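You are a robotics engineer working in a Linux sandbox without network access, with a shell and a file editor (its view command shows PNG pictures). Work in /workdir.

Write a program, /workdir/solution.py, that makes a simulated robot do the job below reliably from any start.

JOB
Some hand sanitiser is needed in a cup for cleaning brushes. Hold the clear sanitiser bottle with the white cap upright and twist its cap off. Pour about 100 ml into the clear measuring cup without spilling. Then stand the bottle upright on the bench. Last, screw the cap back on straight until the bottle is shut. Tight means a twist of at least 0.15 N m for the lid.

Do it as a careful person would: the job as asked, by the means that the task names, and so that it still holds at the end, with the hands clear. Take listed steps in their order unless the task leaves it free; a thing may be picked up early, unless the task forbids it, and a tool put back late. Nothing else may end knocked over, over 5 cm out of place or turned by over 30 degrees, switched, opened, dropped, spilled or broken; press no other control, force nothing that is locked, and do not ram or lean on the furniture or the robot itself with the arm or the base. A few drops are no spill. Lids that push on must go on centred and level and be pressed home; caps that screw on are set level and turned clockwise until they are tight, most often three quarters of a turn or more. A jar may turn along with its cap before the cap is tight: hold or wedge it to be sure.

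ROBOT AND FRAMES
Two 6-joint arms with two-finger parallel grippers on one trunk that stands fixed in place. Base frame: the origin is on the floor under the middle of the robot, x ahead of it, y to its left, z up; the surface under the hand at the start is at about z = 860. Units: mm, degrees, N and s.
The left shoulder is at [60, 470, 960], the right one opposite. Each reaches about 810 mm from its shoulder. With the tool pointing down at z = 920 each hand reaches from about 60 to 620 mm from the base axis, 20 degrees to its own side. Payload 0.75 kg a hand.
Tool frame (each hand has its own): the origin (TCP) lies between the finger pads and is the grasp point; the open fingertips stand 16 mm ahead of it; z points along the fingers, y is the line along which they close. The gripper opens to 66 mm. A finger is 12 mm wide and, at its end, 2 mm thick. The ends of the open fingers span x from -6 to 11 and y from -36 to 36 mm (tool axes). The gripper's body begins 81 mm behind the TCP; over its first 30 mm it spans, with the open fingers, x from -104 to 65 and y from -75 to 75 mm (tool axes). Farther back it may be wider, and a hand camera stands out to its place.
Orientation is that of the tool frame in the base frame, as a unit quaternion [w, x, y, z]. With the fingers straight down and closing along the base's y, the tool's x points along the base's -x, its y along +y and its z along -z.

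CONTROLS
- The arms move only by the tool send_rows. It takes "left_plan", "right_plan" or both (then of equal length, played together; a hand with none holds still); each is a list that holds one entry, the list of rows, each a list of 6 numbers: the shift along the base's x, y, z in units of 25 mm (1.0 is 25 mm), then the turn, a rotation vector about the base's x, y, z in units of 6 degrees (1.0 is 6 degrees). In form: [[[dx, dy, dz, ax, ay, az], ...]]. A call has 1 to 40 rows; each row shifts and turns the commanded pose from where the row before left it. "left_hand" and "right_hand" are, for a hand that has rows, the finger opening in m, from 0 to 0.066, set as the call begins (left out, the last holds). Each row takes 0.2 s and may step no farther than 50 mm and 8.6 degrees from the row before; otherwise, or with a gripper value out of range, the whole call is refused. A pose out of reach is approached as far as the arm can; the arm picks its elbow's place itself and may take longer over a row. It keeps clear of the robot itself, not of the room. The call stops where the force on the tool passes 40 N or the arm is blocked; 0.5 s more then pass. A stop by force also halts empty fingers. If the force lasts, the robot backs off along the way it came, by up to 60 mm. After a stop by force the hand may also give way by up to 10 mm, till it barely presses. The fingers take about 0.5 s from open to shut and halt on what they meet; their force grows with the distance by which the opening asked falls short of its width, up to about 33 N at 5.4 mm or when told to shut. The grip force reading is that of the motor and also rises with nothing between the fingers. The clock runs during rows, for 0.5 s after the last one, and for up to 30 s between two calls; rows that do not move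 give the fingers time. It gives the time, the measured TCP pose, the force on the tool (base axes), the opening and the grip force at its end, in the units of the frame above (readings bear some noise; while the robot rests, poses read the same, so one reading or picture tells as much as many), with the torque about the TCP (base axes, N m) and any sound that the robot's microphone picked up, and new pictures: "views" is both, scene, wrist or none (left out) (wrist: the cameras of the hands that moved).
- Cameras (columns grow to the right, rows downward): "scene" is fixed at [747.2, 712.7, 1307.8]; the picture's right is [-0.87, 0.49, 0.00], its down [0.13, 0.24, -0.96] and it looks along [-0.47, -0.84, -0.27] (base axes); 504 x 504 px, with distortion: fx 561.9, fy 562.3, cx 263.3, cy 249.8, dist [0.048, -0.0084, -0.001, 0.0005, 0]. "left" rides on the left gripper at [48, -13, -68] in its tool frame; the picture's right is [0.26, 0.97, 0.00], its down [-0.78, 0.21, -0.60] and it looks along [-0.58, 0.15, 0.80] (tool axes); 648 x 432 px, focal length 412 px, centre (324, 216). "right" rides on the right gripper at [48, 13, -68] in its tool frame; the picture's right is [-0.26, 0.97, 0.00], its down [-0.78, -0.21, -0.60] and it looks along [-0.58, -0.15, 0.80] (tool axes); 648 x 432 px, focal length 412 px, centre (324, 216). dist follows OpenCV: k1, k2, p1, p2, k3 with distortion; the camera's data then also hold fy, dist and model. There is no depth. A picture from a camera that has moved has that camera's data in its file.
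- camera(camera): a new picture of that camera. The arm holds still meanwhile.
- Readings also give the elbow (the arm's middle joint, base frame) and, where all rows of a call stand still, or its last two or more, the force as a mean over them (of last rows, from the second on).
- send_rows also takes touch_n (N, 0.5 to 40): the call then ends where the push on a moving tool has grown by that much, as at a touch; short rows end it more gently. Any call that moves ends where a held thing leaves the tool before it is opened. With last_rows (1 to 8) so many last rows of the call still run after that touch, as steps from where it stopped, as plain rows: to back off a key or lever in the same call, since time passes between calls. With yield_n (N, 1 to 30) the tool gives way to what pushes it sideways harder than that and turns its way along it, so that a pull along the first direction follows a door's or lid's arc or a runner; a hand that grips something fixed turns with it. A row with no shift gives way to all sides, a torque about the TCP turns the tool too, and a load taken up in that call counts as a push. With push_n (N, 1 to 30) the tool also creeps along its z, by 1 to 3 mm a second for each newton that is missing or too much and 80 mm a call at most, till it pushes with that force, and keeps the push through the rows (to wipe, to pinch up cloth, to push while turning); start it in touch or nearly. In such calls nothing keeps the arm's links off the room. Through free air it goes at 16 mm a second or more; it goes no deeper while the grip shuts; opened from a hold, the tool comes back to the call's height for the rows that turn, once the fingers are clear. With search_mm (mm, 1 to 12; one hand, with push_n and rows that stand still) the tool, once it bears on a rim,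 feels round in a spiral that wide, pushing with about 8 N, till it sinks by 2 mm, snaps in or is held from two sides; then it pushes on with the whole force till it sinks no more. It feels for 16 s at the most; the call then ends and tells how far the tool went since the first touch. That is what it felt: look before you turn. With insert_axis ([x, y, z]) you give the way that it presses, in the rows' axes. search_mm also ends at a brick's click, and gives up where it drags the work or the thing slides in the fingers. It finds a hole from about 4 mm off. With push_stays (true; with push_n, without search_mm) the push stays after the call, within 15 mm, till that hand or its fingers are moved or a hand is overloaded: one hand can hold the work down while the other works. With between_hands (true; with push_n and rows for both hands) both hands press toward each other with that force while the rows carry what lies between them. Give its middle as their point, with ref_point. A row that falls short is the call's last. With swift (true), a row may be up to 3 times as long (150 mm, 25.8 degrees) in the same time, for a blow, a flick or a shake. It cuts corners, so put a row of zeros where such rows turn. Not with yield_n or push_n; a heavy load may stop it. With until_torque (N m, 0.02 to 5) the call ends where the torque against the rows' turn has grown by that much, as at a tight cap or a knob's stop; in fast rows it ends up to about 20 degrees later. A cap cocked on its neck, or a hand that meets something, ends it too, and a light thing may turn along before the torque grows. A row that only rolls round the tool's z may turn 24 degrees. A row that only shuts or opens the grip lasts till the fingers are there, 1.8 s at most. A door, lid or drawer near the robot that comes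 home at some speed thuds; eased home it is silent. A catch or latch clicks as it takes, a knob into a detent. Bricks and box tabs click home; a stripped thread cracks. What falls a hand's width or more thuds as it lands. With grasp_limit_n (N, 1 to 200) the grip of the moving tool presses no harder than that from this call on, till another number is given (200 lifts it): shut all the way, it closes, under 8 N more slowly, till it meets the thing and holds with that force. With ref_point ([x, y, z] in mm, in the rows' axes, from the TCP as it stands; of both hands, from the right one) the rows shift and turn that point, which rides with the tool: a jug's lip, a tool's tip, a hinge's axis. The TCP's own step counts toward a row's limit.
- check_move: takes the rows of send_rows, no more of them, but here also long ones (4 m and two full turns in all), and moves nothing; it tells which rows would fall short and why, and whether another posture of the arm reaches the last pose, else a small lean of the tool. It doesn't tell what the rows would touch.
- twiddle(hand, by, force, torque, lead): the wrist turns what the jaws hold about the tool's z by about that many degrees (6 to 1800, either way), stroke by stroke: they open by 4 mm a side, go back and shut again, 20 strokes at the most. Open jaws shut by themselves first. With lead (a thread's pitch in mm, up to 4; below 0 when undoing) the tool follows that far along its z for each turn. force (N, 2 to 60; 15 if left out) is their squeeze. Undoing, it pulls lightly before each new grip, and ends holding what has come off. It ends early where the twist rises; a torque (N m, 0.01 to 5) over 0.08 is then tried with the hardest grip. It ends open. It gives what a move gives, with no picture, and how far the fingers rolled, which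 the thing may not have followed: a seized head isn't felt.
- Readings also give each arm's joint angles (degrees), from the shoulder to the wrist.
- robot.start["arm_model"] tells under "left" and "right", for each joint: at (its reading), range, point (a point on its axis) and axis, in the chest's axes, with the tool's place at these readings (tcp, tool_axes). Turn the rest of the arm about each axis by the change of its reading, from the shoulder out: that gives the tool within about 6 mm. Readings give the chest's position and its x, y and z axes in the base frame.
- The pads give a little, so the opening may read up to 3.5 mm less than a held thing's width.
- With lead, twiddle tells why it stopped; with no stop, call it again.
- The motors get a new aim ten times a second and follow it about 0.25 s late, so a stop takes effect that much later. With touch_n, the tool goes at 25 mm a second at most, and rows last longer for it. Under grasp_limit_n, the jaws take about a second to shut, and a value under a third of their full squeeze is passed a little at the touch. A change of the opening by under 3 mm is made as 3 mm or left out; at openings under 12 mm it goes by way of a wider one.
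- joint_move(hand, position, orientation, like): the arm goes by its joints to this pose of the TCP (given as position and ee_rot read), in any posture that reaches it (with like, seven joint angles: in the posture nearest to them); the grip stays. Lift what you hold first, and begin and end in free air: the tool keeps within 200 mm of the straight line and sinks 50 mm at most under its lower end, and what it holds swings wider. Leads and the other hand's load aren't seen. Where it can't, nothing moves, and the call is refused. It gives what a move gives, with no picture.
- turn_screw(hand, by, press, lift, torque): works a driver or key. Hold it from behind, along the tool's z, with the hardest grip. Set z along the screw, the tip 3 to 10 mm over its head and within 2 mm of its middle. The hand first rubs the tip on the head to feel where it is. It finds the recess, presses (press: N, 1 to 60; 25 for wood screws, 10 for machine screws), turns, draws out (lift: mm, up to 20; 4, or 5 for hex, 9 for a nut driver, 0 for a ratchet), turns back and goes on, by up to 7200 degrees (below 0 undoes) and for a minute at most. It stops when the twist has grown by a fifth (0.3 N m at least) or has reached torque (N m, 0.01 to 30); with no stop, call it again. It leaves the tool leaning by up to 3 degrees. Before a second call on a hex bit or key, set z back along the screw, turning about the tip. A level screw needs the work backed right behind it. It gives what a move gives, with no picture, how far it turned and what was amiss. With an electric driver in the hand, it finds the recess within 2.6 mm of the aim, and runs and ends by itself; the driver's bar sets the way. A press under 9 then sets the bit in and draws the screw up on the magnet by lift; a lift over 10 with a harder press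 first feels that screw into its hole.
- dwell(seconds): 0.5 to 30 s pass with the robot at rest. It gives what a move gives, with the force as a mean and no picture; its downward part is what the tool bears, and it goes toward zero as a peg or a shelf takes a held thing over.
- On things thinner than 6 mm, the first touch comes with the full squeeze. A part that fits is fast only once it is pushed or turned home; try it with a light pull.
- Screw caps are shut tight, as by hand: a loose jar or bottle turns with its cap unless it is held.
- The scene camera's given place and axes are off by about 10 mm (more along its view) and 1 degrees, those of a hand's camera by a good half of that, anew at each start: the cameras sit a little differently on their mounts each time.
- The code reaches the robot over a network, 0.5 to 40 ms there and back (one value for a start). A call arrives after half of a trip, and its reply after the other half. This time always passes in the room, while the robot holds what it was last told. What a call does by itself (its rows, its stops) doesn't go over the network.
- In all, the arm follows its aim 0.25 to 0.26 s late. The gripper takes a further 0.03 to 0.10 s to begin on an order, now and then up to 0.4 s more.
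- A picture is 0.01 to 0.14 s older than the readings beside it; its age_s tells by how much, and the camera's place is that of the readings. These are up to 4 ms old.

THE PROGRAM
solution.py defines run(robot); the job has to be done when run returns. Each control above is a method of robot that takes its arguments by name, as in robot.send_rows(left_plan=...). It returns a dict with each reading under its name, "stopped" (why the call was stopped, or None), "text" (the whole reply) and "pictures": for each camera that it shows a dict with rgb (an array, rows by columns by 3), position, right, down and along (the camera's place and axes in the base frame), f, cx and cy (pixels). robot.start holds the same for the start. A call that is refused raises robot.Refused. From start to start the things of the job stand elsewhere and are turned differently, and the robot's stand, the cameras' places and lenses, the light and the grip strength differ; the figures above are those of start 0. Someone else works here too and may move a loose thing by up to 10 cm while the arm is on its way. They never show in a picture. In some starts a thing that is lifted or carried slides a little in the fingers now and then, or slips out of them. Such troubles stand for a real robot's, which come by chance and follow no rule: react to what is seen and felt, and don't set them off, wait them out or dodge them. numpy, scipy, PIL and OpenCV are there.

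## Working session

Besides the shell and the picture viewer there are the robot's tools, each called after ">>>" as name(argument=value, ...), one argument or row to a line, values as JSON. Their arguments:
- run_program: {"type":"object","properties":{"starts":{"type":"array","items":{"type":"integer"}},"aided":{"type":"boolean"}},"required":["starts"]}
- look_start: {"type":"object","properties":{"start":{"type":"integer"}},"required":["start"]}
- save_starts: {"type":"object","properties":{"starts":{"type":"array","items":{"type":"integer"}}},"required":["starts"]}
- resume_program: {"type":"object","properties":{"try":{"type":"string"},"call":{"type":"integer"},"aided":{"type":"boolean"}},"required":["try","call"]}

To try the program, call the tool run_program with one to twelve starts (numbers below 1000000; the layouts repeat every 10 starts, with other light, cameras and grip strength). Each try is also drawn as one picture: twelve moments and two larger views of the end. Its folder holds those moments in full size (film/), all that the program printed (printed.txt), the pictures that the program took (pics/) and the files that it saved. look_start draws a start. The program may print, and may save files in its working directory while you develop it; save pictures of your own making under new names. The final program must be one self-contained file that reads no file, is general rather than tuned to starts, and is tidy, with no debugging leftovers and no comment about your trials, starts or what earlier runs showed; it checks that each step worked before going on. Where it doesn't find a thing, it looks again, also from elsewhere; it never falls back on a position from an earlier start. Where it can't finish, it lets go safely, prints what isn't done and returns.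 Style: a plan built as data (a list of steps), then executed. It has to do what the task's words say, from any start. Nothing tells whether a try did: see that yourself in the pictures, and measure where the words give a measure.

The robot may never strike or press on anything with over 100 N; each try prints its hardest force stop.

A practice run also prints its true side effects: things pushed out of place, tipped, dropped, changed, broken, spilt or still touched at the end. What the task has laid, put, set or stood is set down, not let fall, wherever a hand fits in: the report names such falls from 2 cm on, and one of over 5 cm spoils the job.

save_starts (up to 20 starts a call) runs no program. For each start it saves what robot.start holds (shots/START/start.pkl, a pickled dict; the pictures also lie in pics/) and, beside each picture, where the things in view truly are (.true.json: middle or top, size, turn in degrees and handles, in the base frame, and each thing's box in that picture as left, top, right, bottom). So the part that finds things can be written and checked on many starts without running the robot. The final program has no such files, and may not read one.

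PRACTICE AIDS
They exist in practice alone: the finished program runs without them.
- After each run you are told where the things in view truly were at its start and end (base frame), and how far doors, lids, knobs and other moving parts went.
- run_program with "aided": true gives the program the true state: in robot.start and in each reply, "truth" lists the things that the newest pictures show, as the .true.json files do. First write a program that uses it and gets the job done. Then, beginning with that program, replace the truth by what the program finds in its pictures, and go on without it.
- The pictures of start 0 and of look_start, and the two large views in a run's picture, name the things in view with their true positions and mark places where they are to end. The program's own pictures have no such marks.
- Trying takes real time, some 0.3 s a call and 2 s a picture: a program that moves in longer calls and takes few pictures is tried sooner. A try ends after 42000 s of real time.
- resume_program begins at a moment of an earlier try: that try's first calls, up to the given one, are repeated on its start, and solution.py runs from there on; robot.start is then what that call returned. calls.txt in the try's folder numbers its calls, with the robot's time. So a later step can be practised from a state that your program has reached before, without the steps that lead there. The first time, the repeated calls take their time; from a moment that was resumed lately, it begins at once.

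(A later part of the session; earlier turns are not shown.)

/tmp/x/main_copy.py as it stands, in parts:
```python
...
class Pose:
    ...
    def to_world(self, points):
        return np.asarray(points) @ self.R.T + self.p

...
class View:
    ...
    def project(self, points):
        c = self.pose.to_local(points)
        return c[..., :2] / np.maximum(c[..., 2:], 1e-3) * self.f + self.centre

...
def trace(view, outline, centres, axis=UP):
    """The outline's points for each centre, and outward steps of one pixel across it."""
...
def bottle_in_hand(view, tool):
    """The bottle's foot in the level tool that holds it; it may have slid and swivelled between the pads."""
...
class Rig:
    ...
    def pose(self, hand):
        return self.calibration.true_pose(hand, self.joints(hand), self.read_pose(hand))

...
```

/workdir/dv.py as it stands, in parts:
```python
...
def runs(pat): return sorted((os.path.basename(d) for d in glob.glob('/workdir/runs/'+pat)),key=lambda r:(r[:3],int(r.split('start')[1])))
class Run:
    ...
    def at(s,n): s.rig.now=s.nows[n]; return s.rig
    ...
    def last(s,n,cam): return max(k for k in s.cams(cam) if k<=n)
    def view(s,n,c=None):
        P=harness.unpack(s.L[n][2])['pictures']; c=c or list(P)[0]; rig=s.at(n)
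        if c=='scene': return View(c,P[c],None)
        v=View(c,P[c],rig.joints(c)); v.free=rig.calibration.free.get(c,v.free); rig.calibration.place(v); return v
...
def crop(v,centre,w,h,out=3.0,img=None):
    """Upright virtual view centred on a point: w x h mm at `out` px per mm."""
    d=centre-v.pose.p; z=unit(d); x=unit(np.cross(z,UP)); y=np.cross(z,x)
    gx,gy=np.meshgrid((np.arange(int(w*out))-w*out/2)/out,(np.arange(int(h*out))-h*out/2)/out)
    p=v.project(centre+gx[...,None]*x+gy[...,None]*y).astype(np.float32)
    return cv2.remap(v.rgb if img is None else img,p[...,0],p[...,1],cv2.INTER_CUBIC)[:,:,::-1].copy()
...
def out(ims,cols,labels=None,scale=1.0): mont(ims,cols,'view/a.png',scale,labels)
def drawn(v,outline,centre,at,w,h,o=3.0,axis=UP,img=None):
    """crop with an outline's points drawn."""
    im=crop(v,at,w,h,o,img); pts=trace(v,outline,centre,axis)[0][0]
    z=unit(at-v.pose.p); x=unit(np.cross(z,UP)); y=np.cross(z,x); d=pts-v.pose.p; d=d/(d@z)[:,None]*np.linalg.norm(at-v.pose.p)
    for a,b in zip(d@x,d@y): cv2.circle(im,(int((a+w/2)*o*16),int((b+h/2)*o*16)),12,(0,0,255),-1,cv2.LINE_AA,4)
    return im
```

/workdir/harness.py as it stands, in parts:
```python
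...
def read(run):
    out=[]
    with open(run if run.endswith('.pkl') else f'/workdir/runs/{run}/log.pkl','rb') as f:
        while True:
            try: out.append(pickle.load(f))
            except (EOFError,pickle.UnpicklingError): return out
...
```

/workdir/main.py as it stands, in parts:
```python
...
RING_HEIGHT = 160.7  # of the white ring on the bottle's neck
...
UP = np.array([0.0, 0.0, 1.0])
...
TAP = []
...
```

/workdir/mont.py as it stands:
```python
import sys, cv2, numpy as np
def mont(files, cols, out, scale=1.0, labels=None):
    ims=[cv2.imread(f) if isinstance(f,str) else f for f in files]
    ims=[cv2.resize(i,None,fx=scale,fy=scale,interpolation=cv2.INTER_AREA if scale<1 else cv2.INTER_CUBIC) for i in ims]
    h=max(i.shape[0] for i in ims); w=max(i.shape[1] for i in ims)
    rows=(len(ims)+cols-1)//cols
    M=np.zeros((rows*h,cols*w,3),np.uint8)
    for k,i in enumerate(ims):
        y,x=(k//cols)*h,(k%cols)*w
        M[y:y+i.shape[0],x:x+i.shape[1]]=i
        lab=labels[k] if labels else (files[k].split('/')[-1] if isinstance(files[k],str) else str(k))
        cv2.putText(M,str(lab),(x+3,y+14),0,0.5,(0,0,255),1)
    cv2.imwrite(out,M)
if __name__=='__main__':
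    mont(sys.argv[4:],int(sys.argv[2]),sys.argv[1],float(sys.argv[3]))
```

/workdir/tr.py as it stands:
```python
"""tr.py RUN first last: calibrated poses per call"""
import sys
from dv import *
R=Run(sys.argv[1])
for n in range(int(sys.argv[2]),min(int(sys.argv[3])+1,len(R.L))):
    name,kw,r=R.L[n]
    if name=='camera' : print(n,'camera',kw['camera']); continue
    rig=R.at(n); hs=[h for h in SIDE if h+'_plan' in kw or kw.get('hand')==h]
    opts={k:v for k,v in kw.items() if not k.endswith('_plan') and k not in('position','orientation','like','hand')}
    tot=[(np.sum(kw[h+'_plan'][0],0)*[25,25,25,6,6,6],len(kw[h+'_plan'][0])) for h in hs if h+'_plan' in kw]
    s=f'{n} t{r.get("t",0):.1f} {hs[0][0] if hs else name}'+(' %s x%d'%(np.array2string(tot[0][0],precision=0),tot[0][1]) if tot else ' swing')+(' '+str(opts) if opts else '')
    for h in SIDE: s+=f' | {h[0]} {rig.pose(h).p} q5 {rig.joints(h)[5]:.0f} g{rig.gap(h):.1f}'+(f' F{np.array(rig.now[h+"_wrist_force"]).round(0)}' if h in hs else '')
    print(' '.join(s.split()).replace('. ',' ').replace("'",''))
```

View /workdir/view/a.png

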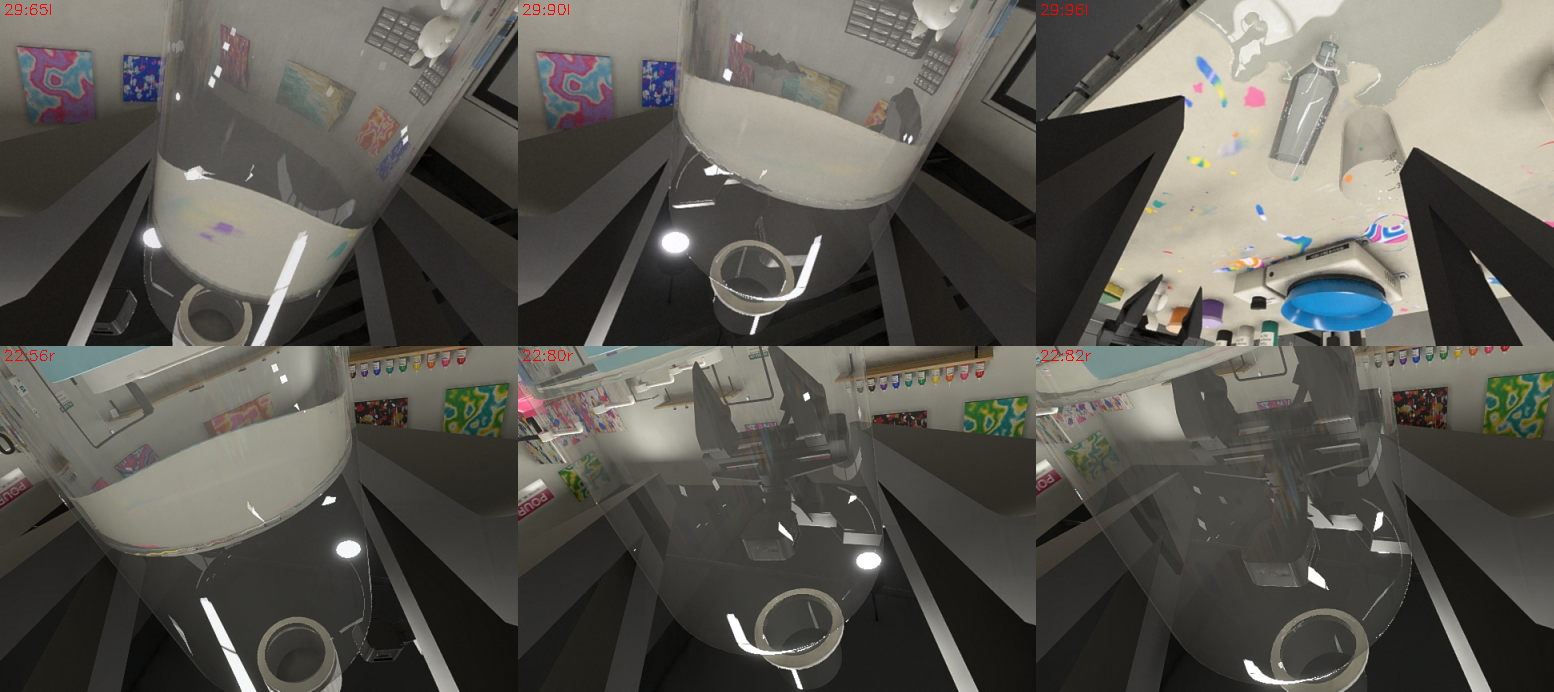

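```bash
cd /workdir && cat > t26.py <<'E'
import sys
from dv import *
cases=[(21,137),(21,139),(22,34),(22,36),(22,82),(22,85),(23,81),(26,82),(29,33),(29,44),(29,46),(29,61),(24,140),(25,134),(27,36),(26,148)]
ims=[];lab=[];RR={}
for s,n in cases:
    R=RR.setdefault(s,Run(f'010_start{s}')); v=R.view(n); tool=R.at(n).pose(v.hand)
    import main; main.TAP[:]=[]
    old=main.RING_FROM_BELOW; main.RING_FROM_BELOW=old._replace(enough=0)
    h=main.bottle_in_hand(v,tool); main.RING_FROM_BELOW=old; b=tool*h
    im=v.rgb[:,:,::-1].copy(); c=v.project(b.to_world(UP*RING_HEIGHT))
    x0=int(np.clip(c[0]-85,0,648-170)); y0=int(np.clip(c[1]-85,0,432-150))
    im=cv2.resize(np.clip(im[y0:y0+150,x0:x0+170]*1.6,0,255).astype(np.uint8),None,fx=2.2,fy=2.2,interpolation=cv2.INTER_CUBIC)
    for p in v.project(trace(v,old.outline,b.p,b.R[:,2])[0][0]): cv2.circle(im,(int((p[0]-x0+.5)*2.2),int((p[1]-y0+.5)*2.2)),2,(0,0,255),-1)
    ims.append(im); lab.append(f'{s}:{n} {np.linalg.norm(h.p):.0f}')
out(ims,4,lab)
E
python3 t26.py
```

```text
(no output)
```

View /workdir/view/a.png

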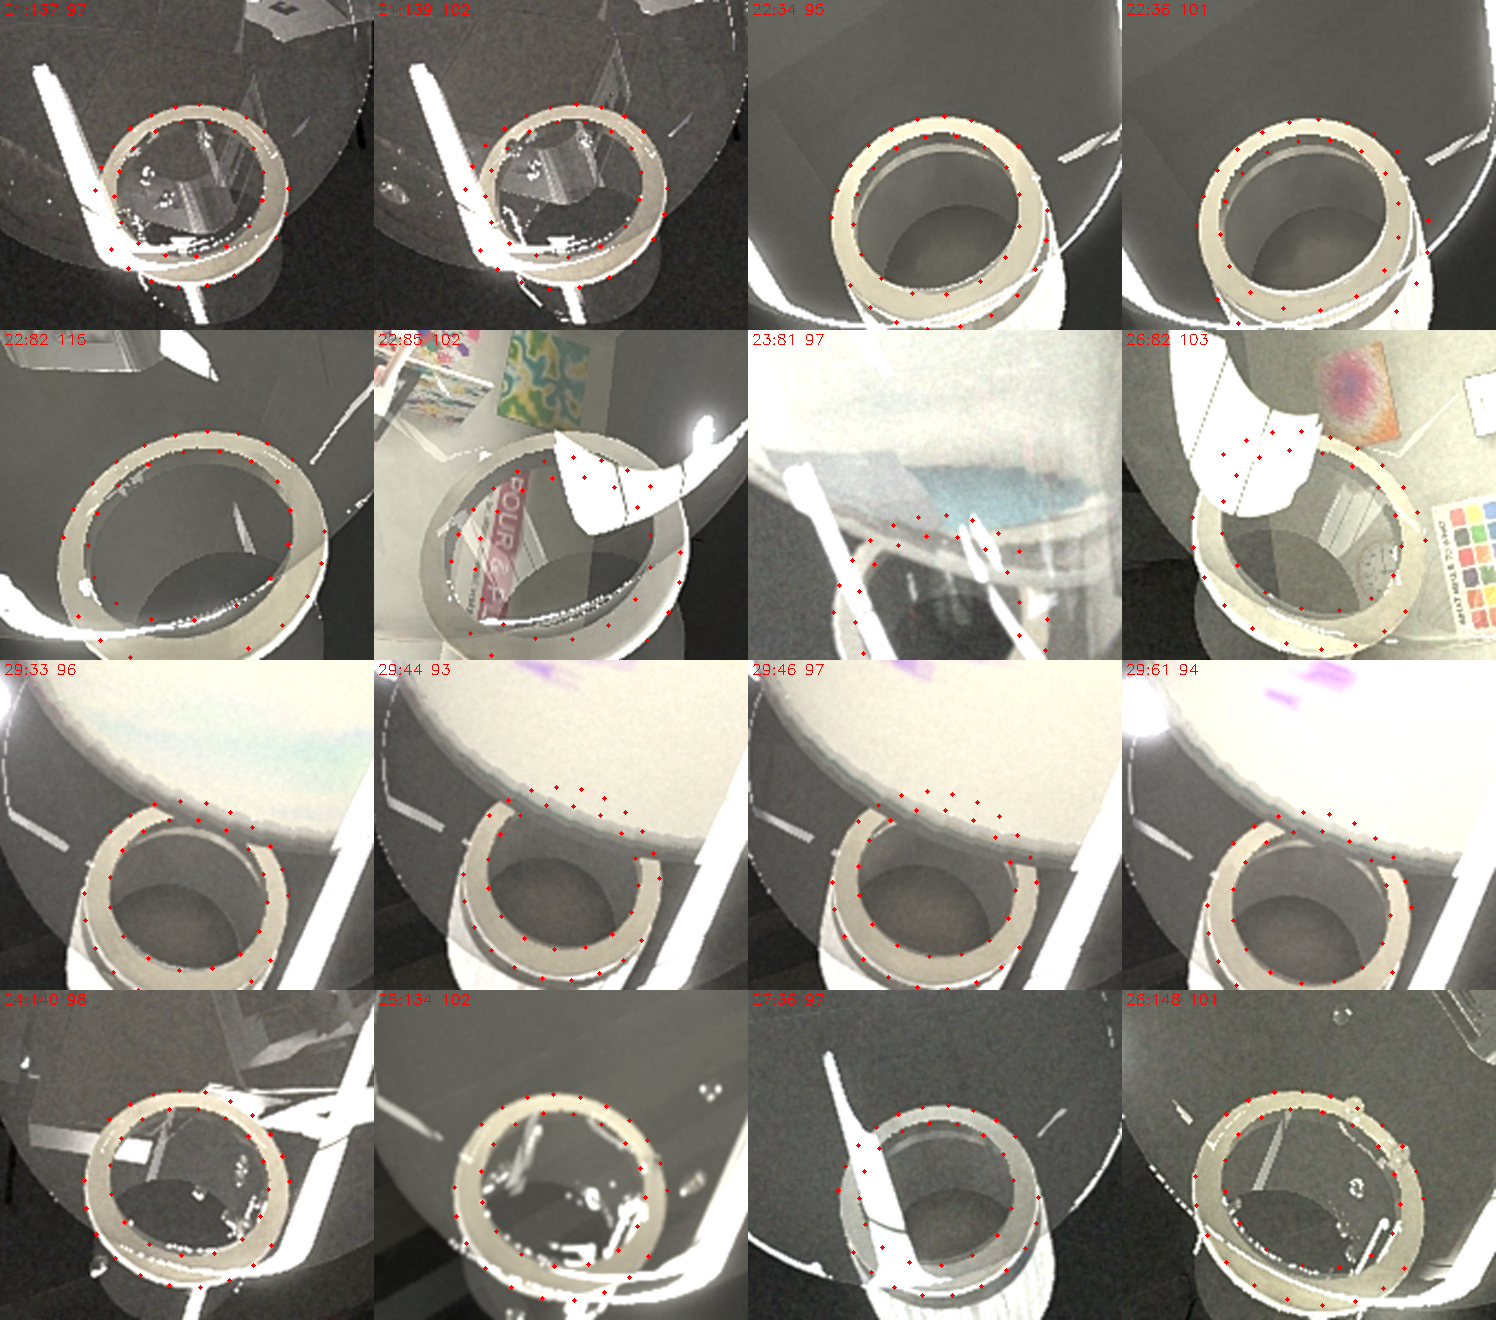

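```bash
cd /workdir && cat t25.py && python3 t25.py 2>&1 | tail -40; cat > t27.py <<'E'
from dv import *
R=Run('010_start20'); ims=[]
for n in (24,28):
    if R.L[n][0]!='camera': n=R.last(n+1,list(R.L[R.last(n+1,'left')][2]['pictures'])[0])
print([ (n,kw['camera']) for n,(k,kw,r) in enumerate(R.L[:40]) if k=='camera' and n>18])
foot=None
for l in open('runs/010_start20/out.txt'):
    if 'CAP_FROM_BELOW' in l: print(l.strip()); foot=np.array([float(x) for x in l.split('[')[2].split(']')[0].split()]); n=int(l.split()[0]); break
v=R.view(n); foot[2]=860
o=np.r_[[[28,z,a,1,0] for z in (100,110,120,130,140,150) for a in (-90,90)]].astype(float)
im=drawn(v,o,foot,foot+UP*135,100,120,7)
out([np.clip(im*1.5,0,255).astype(np.uint8)],1)
E
python3 t27.py
```

```text
from dv import *
import re
def arr(t): return np.array(t.split(),float)
for name in runs('010_*'):
    R=Run(name); O=open(f'runs/{name}/out.txt').read().split('\n')
    def find(pat): return [(int(l.split()[0]),l) for l in O if re.search(pat,l) and l[0].isdigit()]
    n=find(' ring ')[0][0]; v=R.view(n); h=v.hand; rig=R.at(n); T=rig.pose(h); held=cap_in_hand(v,T)
    top=arr(re.findall(r'\[([-\d. ]+)\]',find("CAP_TOP")[0][1])[0]); shut=top[2]
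    ring=locate([v],RING_FROM_ABOVE,np.r_[top[:2],shut-181],25,rise=1)
    ax=np.c_[T.R[:,0],T.R[:,1],UP]
    c3=(R.at(n-3).pose(h)*held).p; c2=(R.at(n-2).pose(h)*held).p
    s=f'{name[-2:]} {h[0]} off: cap-ring at stroke end {(c3-ring-UP*181)@ax} lifted {(c2-ring-UP*181)@ax} top0-ring {((top-ring)@ax)[:2]}'
    for m,l in find(' seat '):
        k=max(a for a,_ in find('RING_FROM_ABOVE') if a<m); v=R.view(k); T=R.at(k).pose(h); held=cap_in_hand(v,T); ax=np.c_[T.R[:,0],T.R[:,1],UP]
        b=arr(re.findall(r'\[([-\d. ]+)\]',[l for a,l in find('RING_FROM_ABOVE') if a==k][0])[0])
        j=min(a for a,_ in find(' lower ') if a>k)
        w=lambda n:((R.at(n).pose(h)*held).p-b-UP*181)@ax
        s+=f'\n      {"OK  " if w(j)[2]<9 else "FAIL"} ready {w(j-1)} first {w(j)}'
    print(s)
20 l off: cap-ring at stroke end [0.6 0.  5.1] lifted [ 1.6  1.  28. ] top0-ring [ 3.1 -0.1]
      OK   ready [-0.1 -0.3 15.9] first [-0.4 -0.4  3.1]
      OK   ready [ 0.4 -0.5 16.4] first [0.4 0.5 3.7]
21 l off: cap-ring at stroke end [ 1.  -0.9  6.8] lifted [ 0.7 -1.5 30.4] top0-ring [ 3.7 -1.1]
      FAIL ready [-0.4  0.  20.2] first [-2.3  0.3 12.8]
      OK   ready [-0.6  0.2 17.5] first [-0.4  0.3  3.8]
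22 l off: cap-ring at stroke end [ 0.8 -1.   9.2] lifted [ 0.6 -1.4 29.6] top0-ring [ 1.2 -2.3]
      OK   ready [ 0.3  0.3 15.6] first [-0.1 -0.4  3.7]
23 l off: cap-ring at stroke end [ 1.1 -0.1  8.9] lifted [ 1.7  1.1 27.3] top0-ring [2.7 0.7]
      OK   ready [ 0.1 -0.1 16. ] first [-0.2  0.3  3.3]
24 r off: cap-ring at stroke end [1.  0.1 5.2] lifted [ 0.2  0.3 29.4] top0-ring [ 1.9 -1.1]
      FAIL ready [-0.5  0.  15.5] first [-1.4 -0.  12.9]
      FAIL ready [ 0.6 -0.  18.6] first [-0.5  1.3 13.4]
      OK   ready [ 0.6 -0.1 15.6] first [-0.6  0.1  3.9]
25 r off: cap-ring at stroke end [1.3 0.4 7.9] lifted [ 1.3  0.7 30.1] top0-ring [ 1.7 -1.5]
      FAIL ready [ 0.3 -0.3 19.3] first [-0.7 -0.3 13.5]
      FAIL ready [-0.2 -0.5 17.4] first [-0.8 -0.8 13.6]
      FAIL ready [ 0.1 -0.6 17.6] first [-1.2 -0.6 13. ]
      OK   ready [-0.2  0.1 18.1] first [-0.6 -0.4  3.7]
26 r off: cap-ring at stroke end [ 1.5 -0.3  6.3] lifted [ 1.9 -0.6 32.1] top0-ring [ 3.8 -2.5]
      OK   ready [-0.5 -0.1 19. ] first [-0.7  0.2  3.5]
27 l off: cap-ring at stroke end [ 0.3 -0.6  4.1] lifted [-1.2 -0.3 28.3] top0-ring [ 0.8 -0. ]
      OK   ready [-0.2  0.5 18.1] first [1.3 0.9 2.7]
28 r off: cap-ring at stroke end [1.  0.3 5. ] lifted [ 1.   0.5 30.3] top0-ring [ 2.8 -3.9]
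      OK   ready [ 0.6  0.1 19. ] first [0.1 0.4 3.5]
29 r off: cap-ring at stroke end [ 0.7 -0.6  7.3] lifted [ 0.4 -0.2 29.1] top0-ring [ 2.7 -0.7]
[(24, 'right'), (29, 'right'), (31, 'right'), (34, 'right'), (35, 'right'), (37, 'right'), (39, 'right')]
29 t45 locate ['CAP_FROM_BELOW'] 0.82 [445.6 -14.2 860.1] [-2.6 -2.7  0.1]
```

View /workdir/view/a.png

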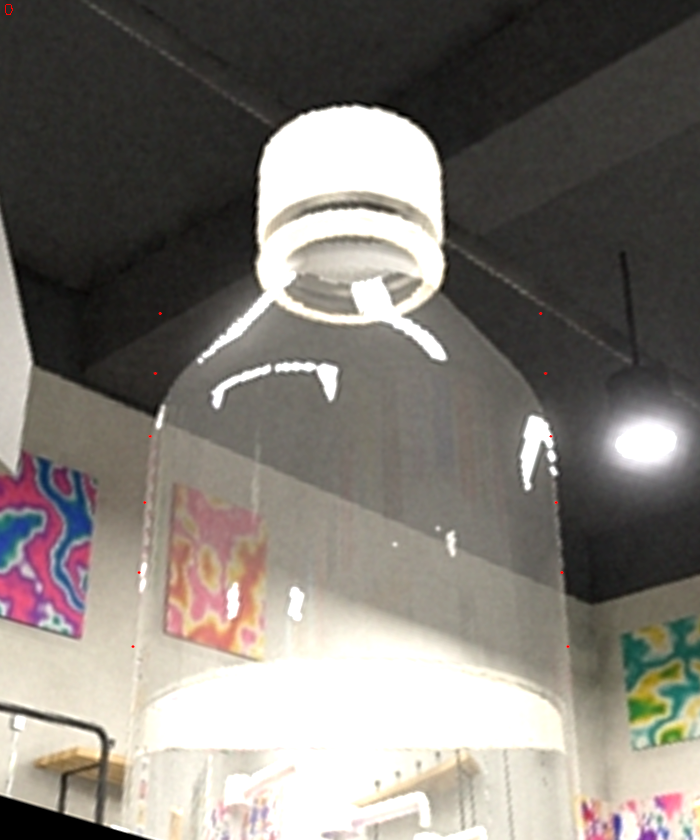

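```bash
cd /workdir && cat > t28.py <<'E'
import harness,numpy as np,glob,os
for d in sorted(glob.glob('runs/00[678]_*')):
    try: L=harness.read(os.path.basename(d))
    except FileNotFoundError: continue
    seen={}; 
    for n,(k,kw,r) in enumerate(L):
        for t in r.get('truth') or []:
            key=(t['name'],tuple(t.get('size',[]))); c=t.get('centre') or t.get('top')
            if c is None: continue
            l=seen.setdefault(key,[])
            if not any(np.hypot(c[0]-p[0],c[1]-p[1])<6 for _,p in l): l.append((n,c))
    print(d[5:],[(k[0],[(n,[round(x) for x in p[:2]]) for n,p in v]) for k,v in seen.items() if len(v)>1 and k[0] not in('sanitiser bottle','lid') and any(np.hypot(a[1][0]-b[1][0],a[1][1]-b[1][1])<110 and a[0]!=b[0] and b[0]>18 for a in v for b in v if a is not b)])
E
python3 t28.py | cut -c1-260
cat > t29.py <<'E'
import sys,re
from dv import *
ims=[];lab=[]
for name in runs(sys.argv[1]):
    O=open(f'runs/{name}/out.txt').read().split('\n'); st=[l for l in O if ' still ' in l]
    if not st: continue
    R=Run(name); n=int(st[-1].split()[0]); v=R.view(n)
    l=[l for l in O if "['CUP']" in l and int(l.split()[0])<n][-1]; cup=np.array(re.findall(r'\[([-\d. ]+)\]',l)[0].split(),float)
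    im=crop(v,cup+UP*45,100,130,3); ims.append(im); lab.append(name[-2:]+' '+st[-1].split()[-1][:5])
out(ims,5,lab)
E
python3 t29.py '010_*'
```

```text
006_start0 []
007_start0 []
007_start1 []
007_start2 []
007_start3 []
007_start6 []
007_start7 []
008_start10 []
008_start11 []
008_start12 []
008_start13 []
008_start14 []
008_start15 []
008_start16 []
008_start17 []
008_start18 []
008_start19 []
008_start4 []
008_start5 []
```

View /workdir/view/a.png

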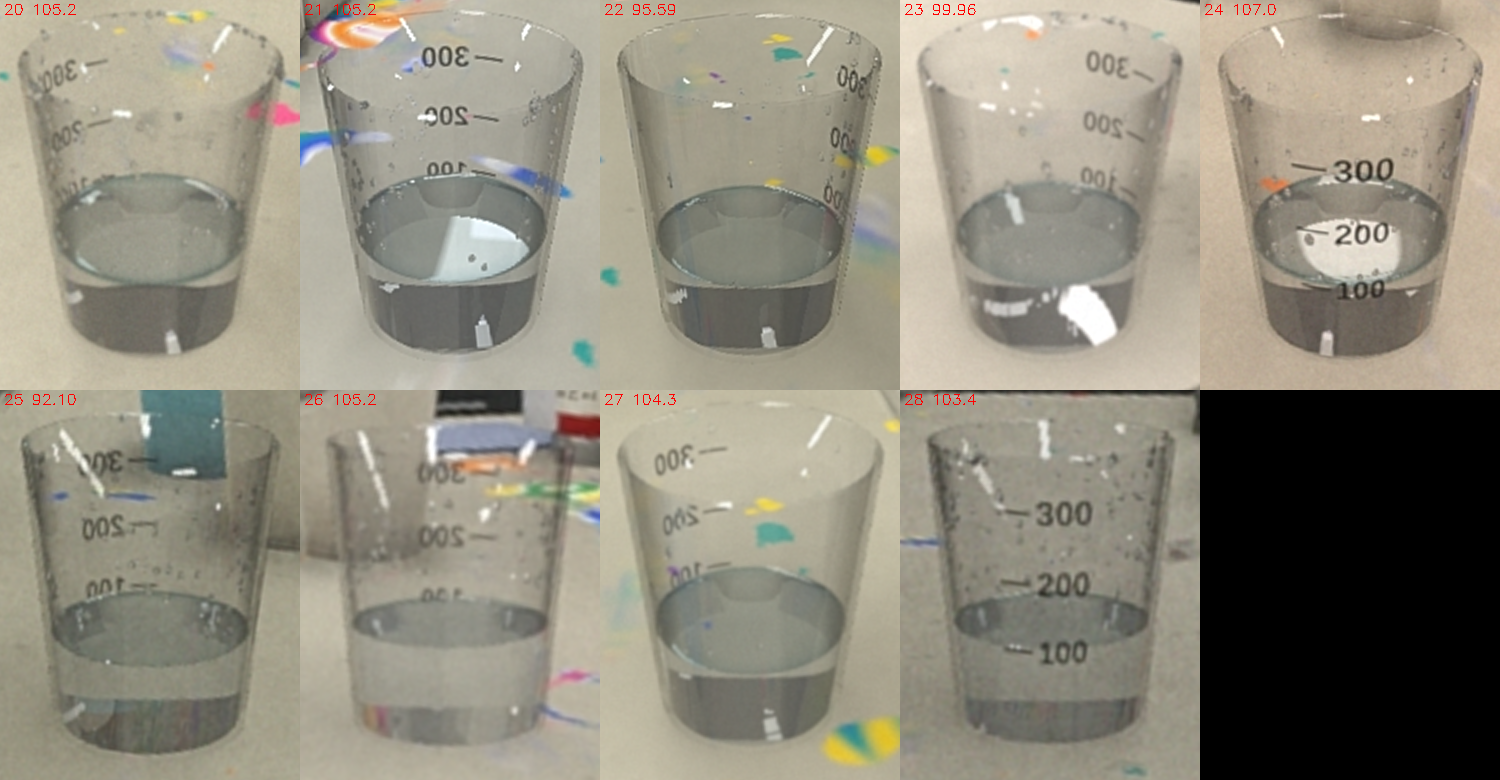

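```bash
cd /workdir && for s in 20 21 22 23 24 25 26 27 28; do echo == $s; grep -E " seat | screw |CAP_TOP|Trying" runs/010_start$s/out.txt | awk '/ seat /{f=1} f' | cut -c1-130 | grep -v Trying | tail -5; done; python3 tr.py 010_start25 215 232 | cut -c1-170
```

```text
== 20
191 t208 locate ['CAP_TOP'] 0.87 [ 269.3  133.9 1042.5] [-0.4  2.7  1.5]
204 t230 seat [-0.9 -0.2  3.5]
205 t237 screw -157.2 113.7 [ 264.6  131.5 1045.9] [-0.04, -0.01, -0.05] [0.11, -0.05, -0.06]
206 t238 screw 113.7 114.9 [ 264.5  131.4 1045.8] [0.1, 0.18, -0.13] [0.11, -0.01, -0.03]
209 t241 locate ['CAP_TOP'] 0.87 [ 266.7  132.7 1043.9] [-3.7  2.1  2.3]
== 21
179 t197 STEP screw the cap on
188 t205 seat [-0.8  0.6  3.7]
189 t213 screw -162.7 119.5 [ 329.8  106.5 1045.5] [-0.39, -0.18, -0.3] [0.41, -0.18, 0.18]
190 t214 screw 119.5 122.9 [ 330.1  106.6 1045.6] [-0.3, -0.36, -0.29] [0.26, -0.06, 0.23]
193 t217 locate ['CAP_TOP'] 0.87 [ 331.5  106.6 1044.1] [-1.   6.1  2.2]
== 22
178 t192 seat [-0.2  0.6  4. ]
179 t199 screw -158.6 112.1 [ 326.4   94.7 1043.8] [-0.02, -0.06, -0.33] [0.05, 0.12, 0.21]
180 t200 screw 112.1 115.1 [ 326.8   95.  1043.8] [0.12, 0.11, -0.32] [0.11, 0.02, 0.19]
183 t203 locate ['CAP_TOP'] 0.87 [ 329.    95.7 1043.1] [-0.6  1.2  2.2]
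== 23
169 t184 seat [-0.7  0.4  3.2]
170 t192 screw -159.8 107.3 [ 356.8  133.5 1042. ] [-0.25, -0.28, -0.38] [-0.39, 0.3, 0.25]
171 t193 screw 107.3 111.7 [ 357.1  133.9 1042. ] [-0.23, -0.34, -0.35] [-0.36, 0.29, 0.23]
174 t196 locate ['CAP_TOP'] 0.87 [ 359.5  135.1 1041.6] [-2.2  2.5  1.7]
== 24
181 t197 STEP screw the cap on
190 t206 seat [-0.4 -0.7  4. ]
191 t214 screw -159.9 107.4 [ 361.2 -113.9 1045.1] [0.35, -0.16, -0.29] [0.18, 0.14, 0.36]
192 t215 screw 107.4 111.8 [ 361.2 -114.  1045.1] [0.35, -0.25, -0.34] [0.27, 0.14, 0.26]
195 t218 locate ['CAP_TOP'] 0.84 [ 361.8 -115.2 1039.4] [ 1.3 -6.  -1.3]
== 25
192 t205 STEP screw the cap on
201 t213 seat [-1.2 -0.5  3.8]
202 t221 screw -158.8 129.7 [ 297.2  -81.6 1045.7] [0.16, -0.14, -0.36] [0.31, -0.02, 0.22]
203 t222 screw 129.7 132.9 [ 297.   -81.5 1045.7] [0.15, -0.19, -0.36] [0.26, -0.06, 0.16]
206 t226 locate ['CAP_TOP'] 0.87 [ 298.   -81.8 1040.7] [-0.7  0.5 -1.3]
== 26
188 t202 seat [-0.8 -0.9  3.6]
189 t210 screw -155.7 113.2 [ 354.4 -105.4 1043.5] [-0.29, 0.16, -0.35] [-0.04, -0.07, 0.23]
190 t211 screw 113.2 117.5 [ 354.6 -105.6 1043.5] [-0.33, 0.1, -0.33] [0.0, -0.06, 0.23]
193 t214 locate ['CAP_TOP'] 0.82 [ 354.6 -105.2 1038.5] [-0.6  0.7 -2.1]
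== 27
187 t202 seat [-1.  -1.1  3. ]
188 t210 screw -159.7 108.7 [ 296.8   78.  1043.7] [0.11, 0.25, -0.33] [-0.06, 0.04, 0.27]
189 t211 screw 108.7 112.3 [ 297.    78.4 1043.7] [0.16, 0.24, -0.34] [0.0, -0.02, 0.22]
192 t214 locate ['CAP_TOP'] 0.87 [ 299.    79.4 1042.5] [-0.1  6.8  0.9]
== 28
186 t203 screw -154.2 158.8 [ 356.5 -113.1 1044.7] [-0.42, 0.47, 0.23] [-0.09, -0.12, -0.18]
191 t210 locate ['CAP_TOP'] 0.79 [ 357.9 -111.3 1040.4] [-4.6 -0.5 -0.6]
196 t216 screw 5.8 23.4 [ 356.9 -110.4 1043.4] [-0.3, 0.2, -0.35] [0.46, 0.05, 0.24]
197 t217 screw 23.4 25.7 [ 355.9 -109.9 1043.2] [-0.35, 0.21, -0.31] [-0.25, -0.11, 0.23]
200 t220 locate ['CAP_TOP'] 0.87 [ 356.7 -110.  1040.7] [-5.2  1.6 -0.5]
```

```bash
cd /workdir && grep -nE "screw|torque" runs/010_start20/out.txt | cut -c1-330 | tail -16; python3 - <<'E'
import harness,numpy as np
for s,ns in ((20,range(178,183)),(20,range(203,208)),(23,range(168,173)),(28,range(184,198))):
    L=harness.read(f'010_start{s}')
    for n in ns:
        k,kw,r=L[n]
        if 'left_position' in r: print(s,n,[a for a in kw if 'plan' not in a],'L',r['left_wrist_torque'][2],r['left_joint angles'][6],r['left_finger_gap'],'R',r['right_wrist_torque'][2],r['right_joint angles'][6],r['right_finger_gap'],r['stopped'])
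E
tail -5 runs/010_start20/printed.txt | cut -c1-600
```

```text
121:162 t165 STEP screw the cap on
133:   [181 send_rows t=198.8] stopped in row 35 (left hand): the torque grew by the amount asked; the commanded pose is now the measured one
134:181 t199 screw -156.5 115.3 [ 267.3  132.7 1043.9] [0.05, -0.02, -0.08] [0.09, 0.04, 0.04]
135:   [182 send_rows t=199.8] stopped in row 3 (left hand): the torque grew by the amount asked; the commanded pose is now the measured one
136:182 t200 screw 115.3 116.6 [ 267.3  132.6 1043.9] [0.16, 0.15, -0.13] [0.16, -0.04, 0.03]
138:Trying to screw the cap on: the cap is not seen to be down on the neck.
139:185 t203 STEP screw the cap on
154:   [205 send_rows t=237.4] stopped in row 35 (left hand): the torque grew by the amount asked; the commanded pose is now the measured one
155:205 t237 screw -157.2 113.7 [ 264.6  131.5 1045.9] [-0.04, -0.01, -0.05] [0.11, -0.05, -0.06]
156:   [206 send_rows t=238.4] stopped in row 3 (left hand): the torque grew by the amount asked; the commanded pose is now the measured one
157:206 t238 screw 113.7 114.9 [ 264.5  131.4 1045.8] [0.1, 0.18, -0.13] [0.11, -0.01, -0.03]
20 178 [] L 0.04 156.5 26.1 R -0.05 -2.1 50.8 None
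20 179 [] L 0.03 156.5 26.1 R -0.07 -2.1 50.8 None
20 180 [] L 0.03 156.5 26.1 R -0.1 -2.1 50.8 None
20 181 ['until_torque'] L -0.08 -115.3 26.1 R 0.04 -1.8 50.5 stopped in row 35 (left hand): the torque grew by the amount asked; the commanded pose is now the measured one
20 182 ['until_torque'] L -0.13 -116.6 26.1 R 0.03 -1.8 50.5 stopped in row 3 (left hand): the torque grew by the amount asked; the commanded pose is now the measured one
20 203 [] L -0.02 157.2 26.1 R -0.06 -2.1 50.5 None
20 204 [] L 0.05 157.2 26.1 R -0.1 -2.2 50.5 None
20 205 ['until_torque'] L -0.05 -113.7 26.1 R -0.06 -2.0 50.5 stopped in row 35 (left hand): the torque grew by the amount asked; the commanded pose is now the measured one
20 206 ['until_torque'] L -0.13 -114.9 26.1 R -0.03 -2.0 50.5 stopped in row 3 (left hand): the torque grew by the amount asked; the commanded pose is now the measured one
20 207 ['left_hand'] L -0.05 -114.6 66.1 R -0.04 -2.0 50.5 None
23 168 [] L 0.02 159.8 26.2 R -0.03 -1.6 52.0 None
23 169 [] L 0.01 159.8 26.2 R -0.07 -1.6 52.0 None
23 170 ['until_torque'] L -0.38 -107.3 26.2 R 0.25 -1.5 52.1 stopped in row 34 (left hand): the torque grew by the amount asked; the commanded pose is now the measured one
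23 171 ['until_torque'] L -0.35 -111.7 26.2 R 0.23 -1.5 52.0 stopped in row 4 (left hand): the torque grew by the amount asked; the commanded pose is now the measured one
23 172 ['left_hand'] L -0.05 -110.4 66.0 R 0.0 -1.5 52.0 None
28 184 [] L 0.02 -3.6 51.5 R -0.05 -154.2 26.6 None
28 185 [] L 0.06 -3.7 51.5 R -0.08 -154.2 26.6 None
28 186 ['until_torque'] L -0.18 -3.7 51.5 R 0.23 158.8 26.6 None
28 187 ['right_hand'] L -0.06 -3.6 51.5 R 0.02 159.6 65.5 None
28 188 [] L -0.07 -3.5 51.5 R -0.06 159.7 65.5 None
28 189 ['hand', 'position', 'orientation', 'like'] L -0.09 -3.5 51.5 R 0.0 5.4 65.5 None
28 190 [] L -0.03 -3.5 51.5 R -0.03 5.3 65.5 None
28 192 [] L -0.08 -3.5 51.5 R -0.02 5.3 65.5 None
28 193 [] L -0.04 -3.5 51.5 R 0.06 5.8 65.5 None
28 194 [] L -0.05 -3.5 51.5 R 0.01 5.8 65.5 None
28 195 ['right_hand'] L 0.02 -3.5 51.5 R -0.02 5.8 26.3 None
28 196 ['until_torque'] L 0.24 -3.6 51.1 R -0.35 23.4 26.3 stopped in row 3 (right hand): the torque grew by the amount asked; the commanded pose is now the measured one
28 197 ['until_torque'] L 0.23 -3.5 51.1 R -0.31 25.7 25.9 stopped in row 3 (right hand): the torque grew by the amount asked; the commanded pose is now the measured one
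```

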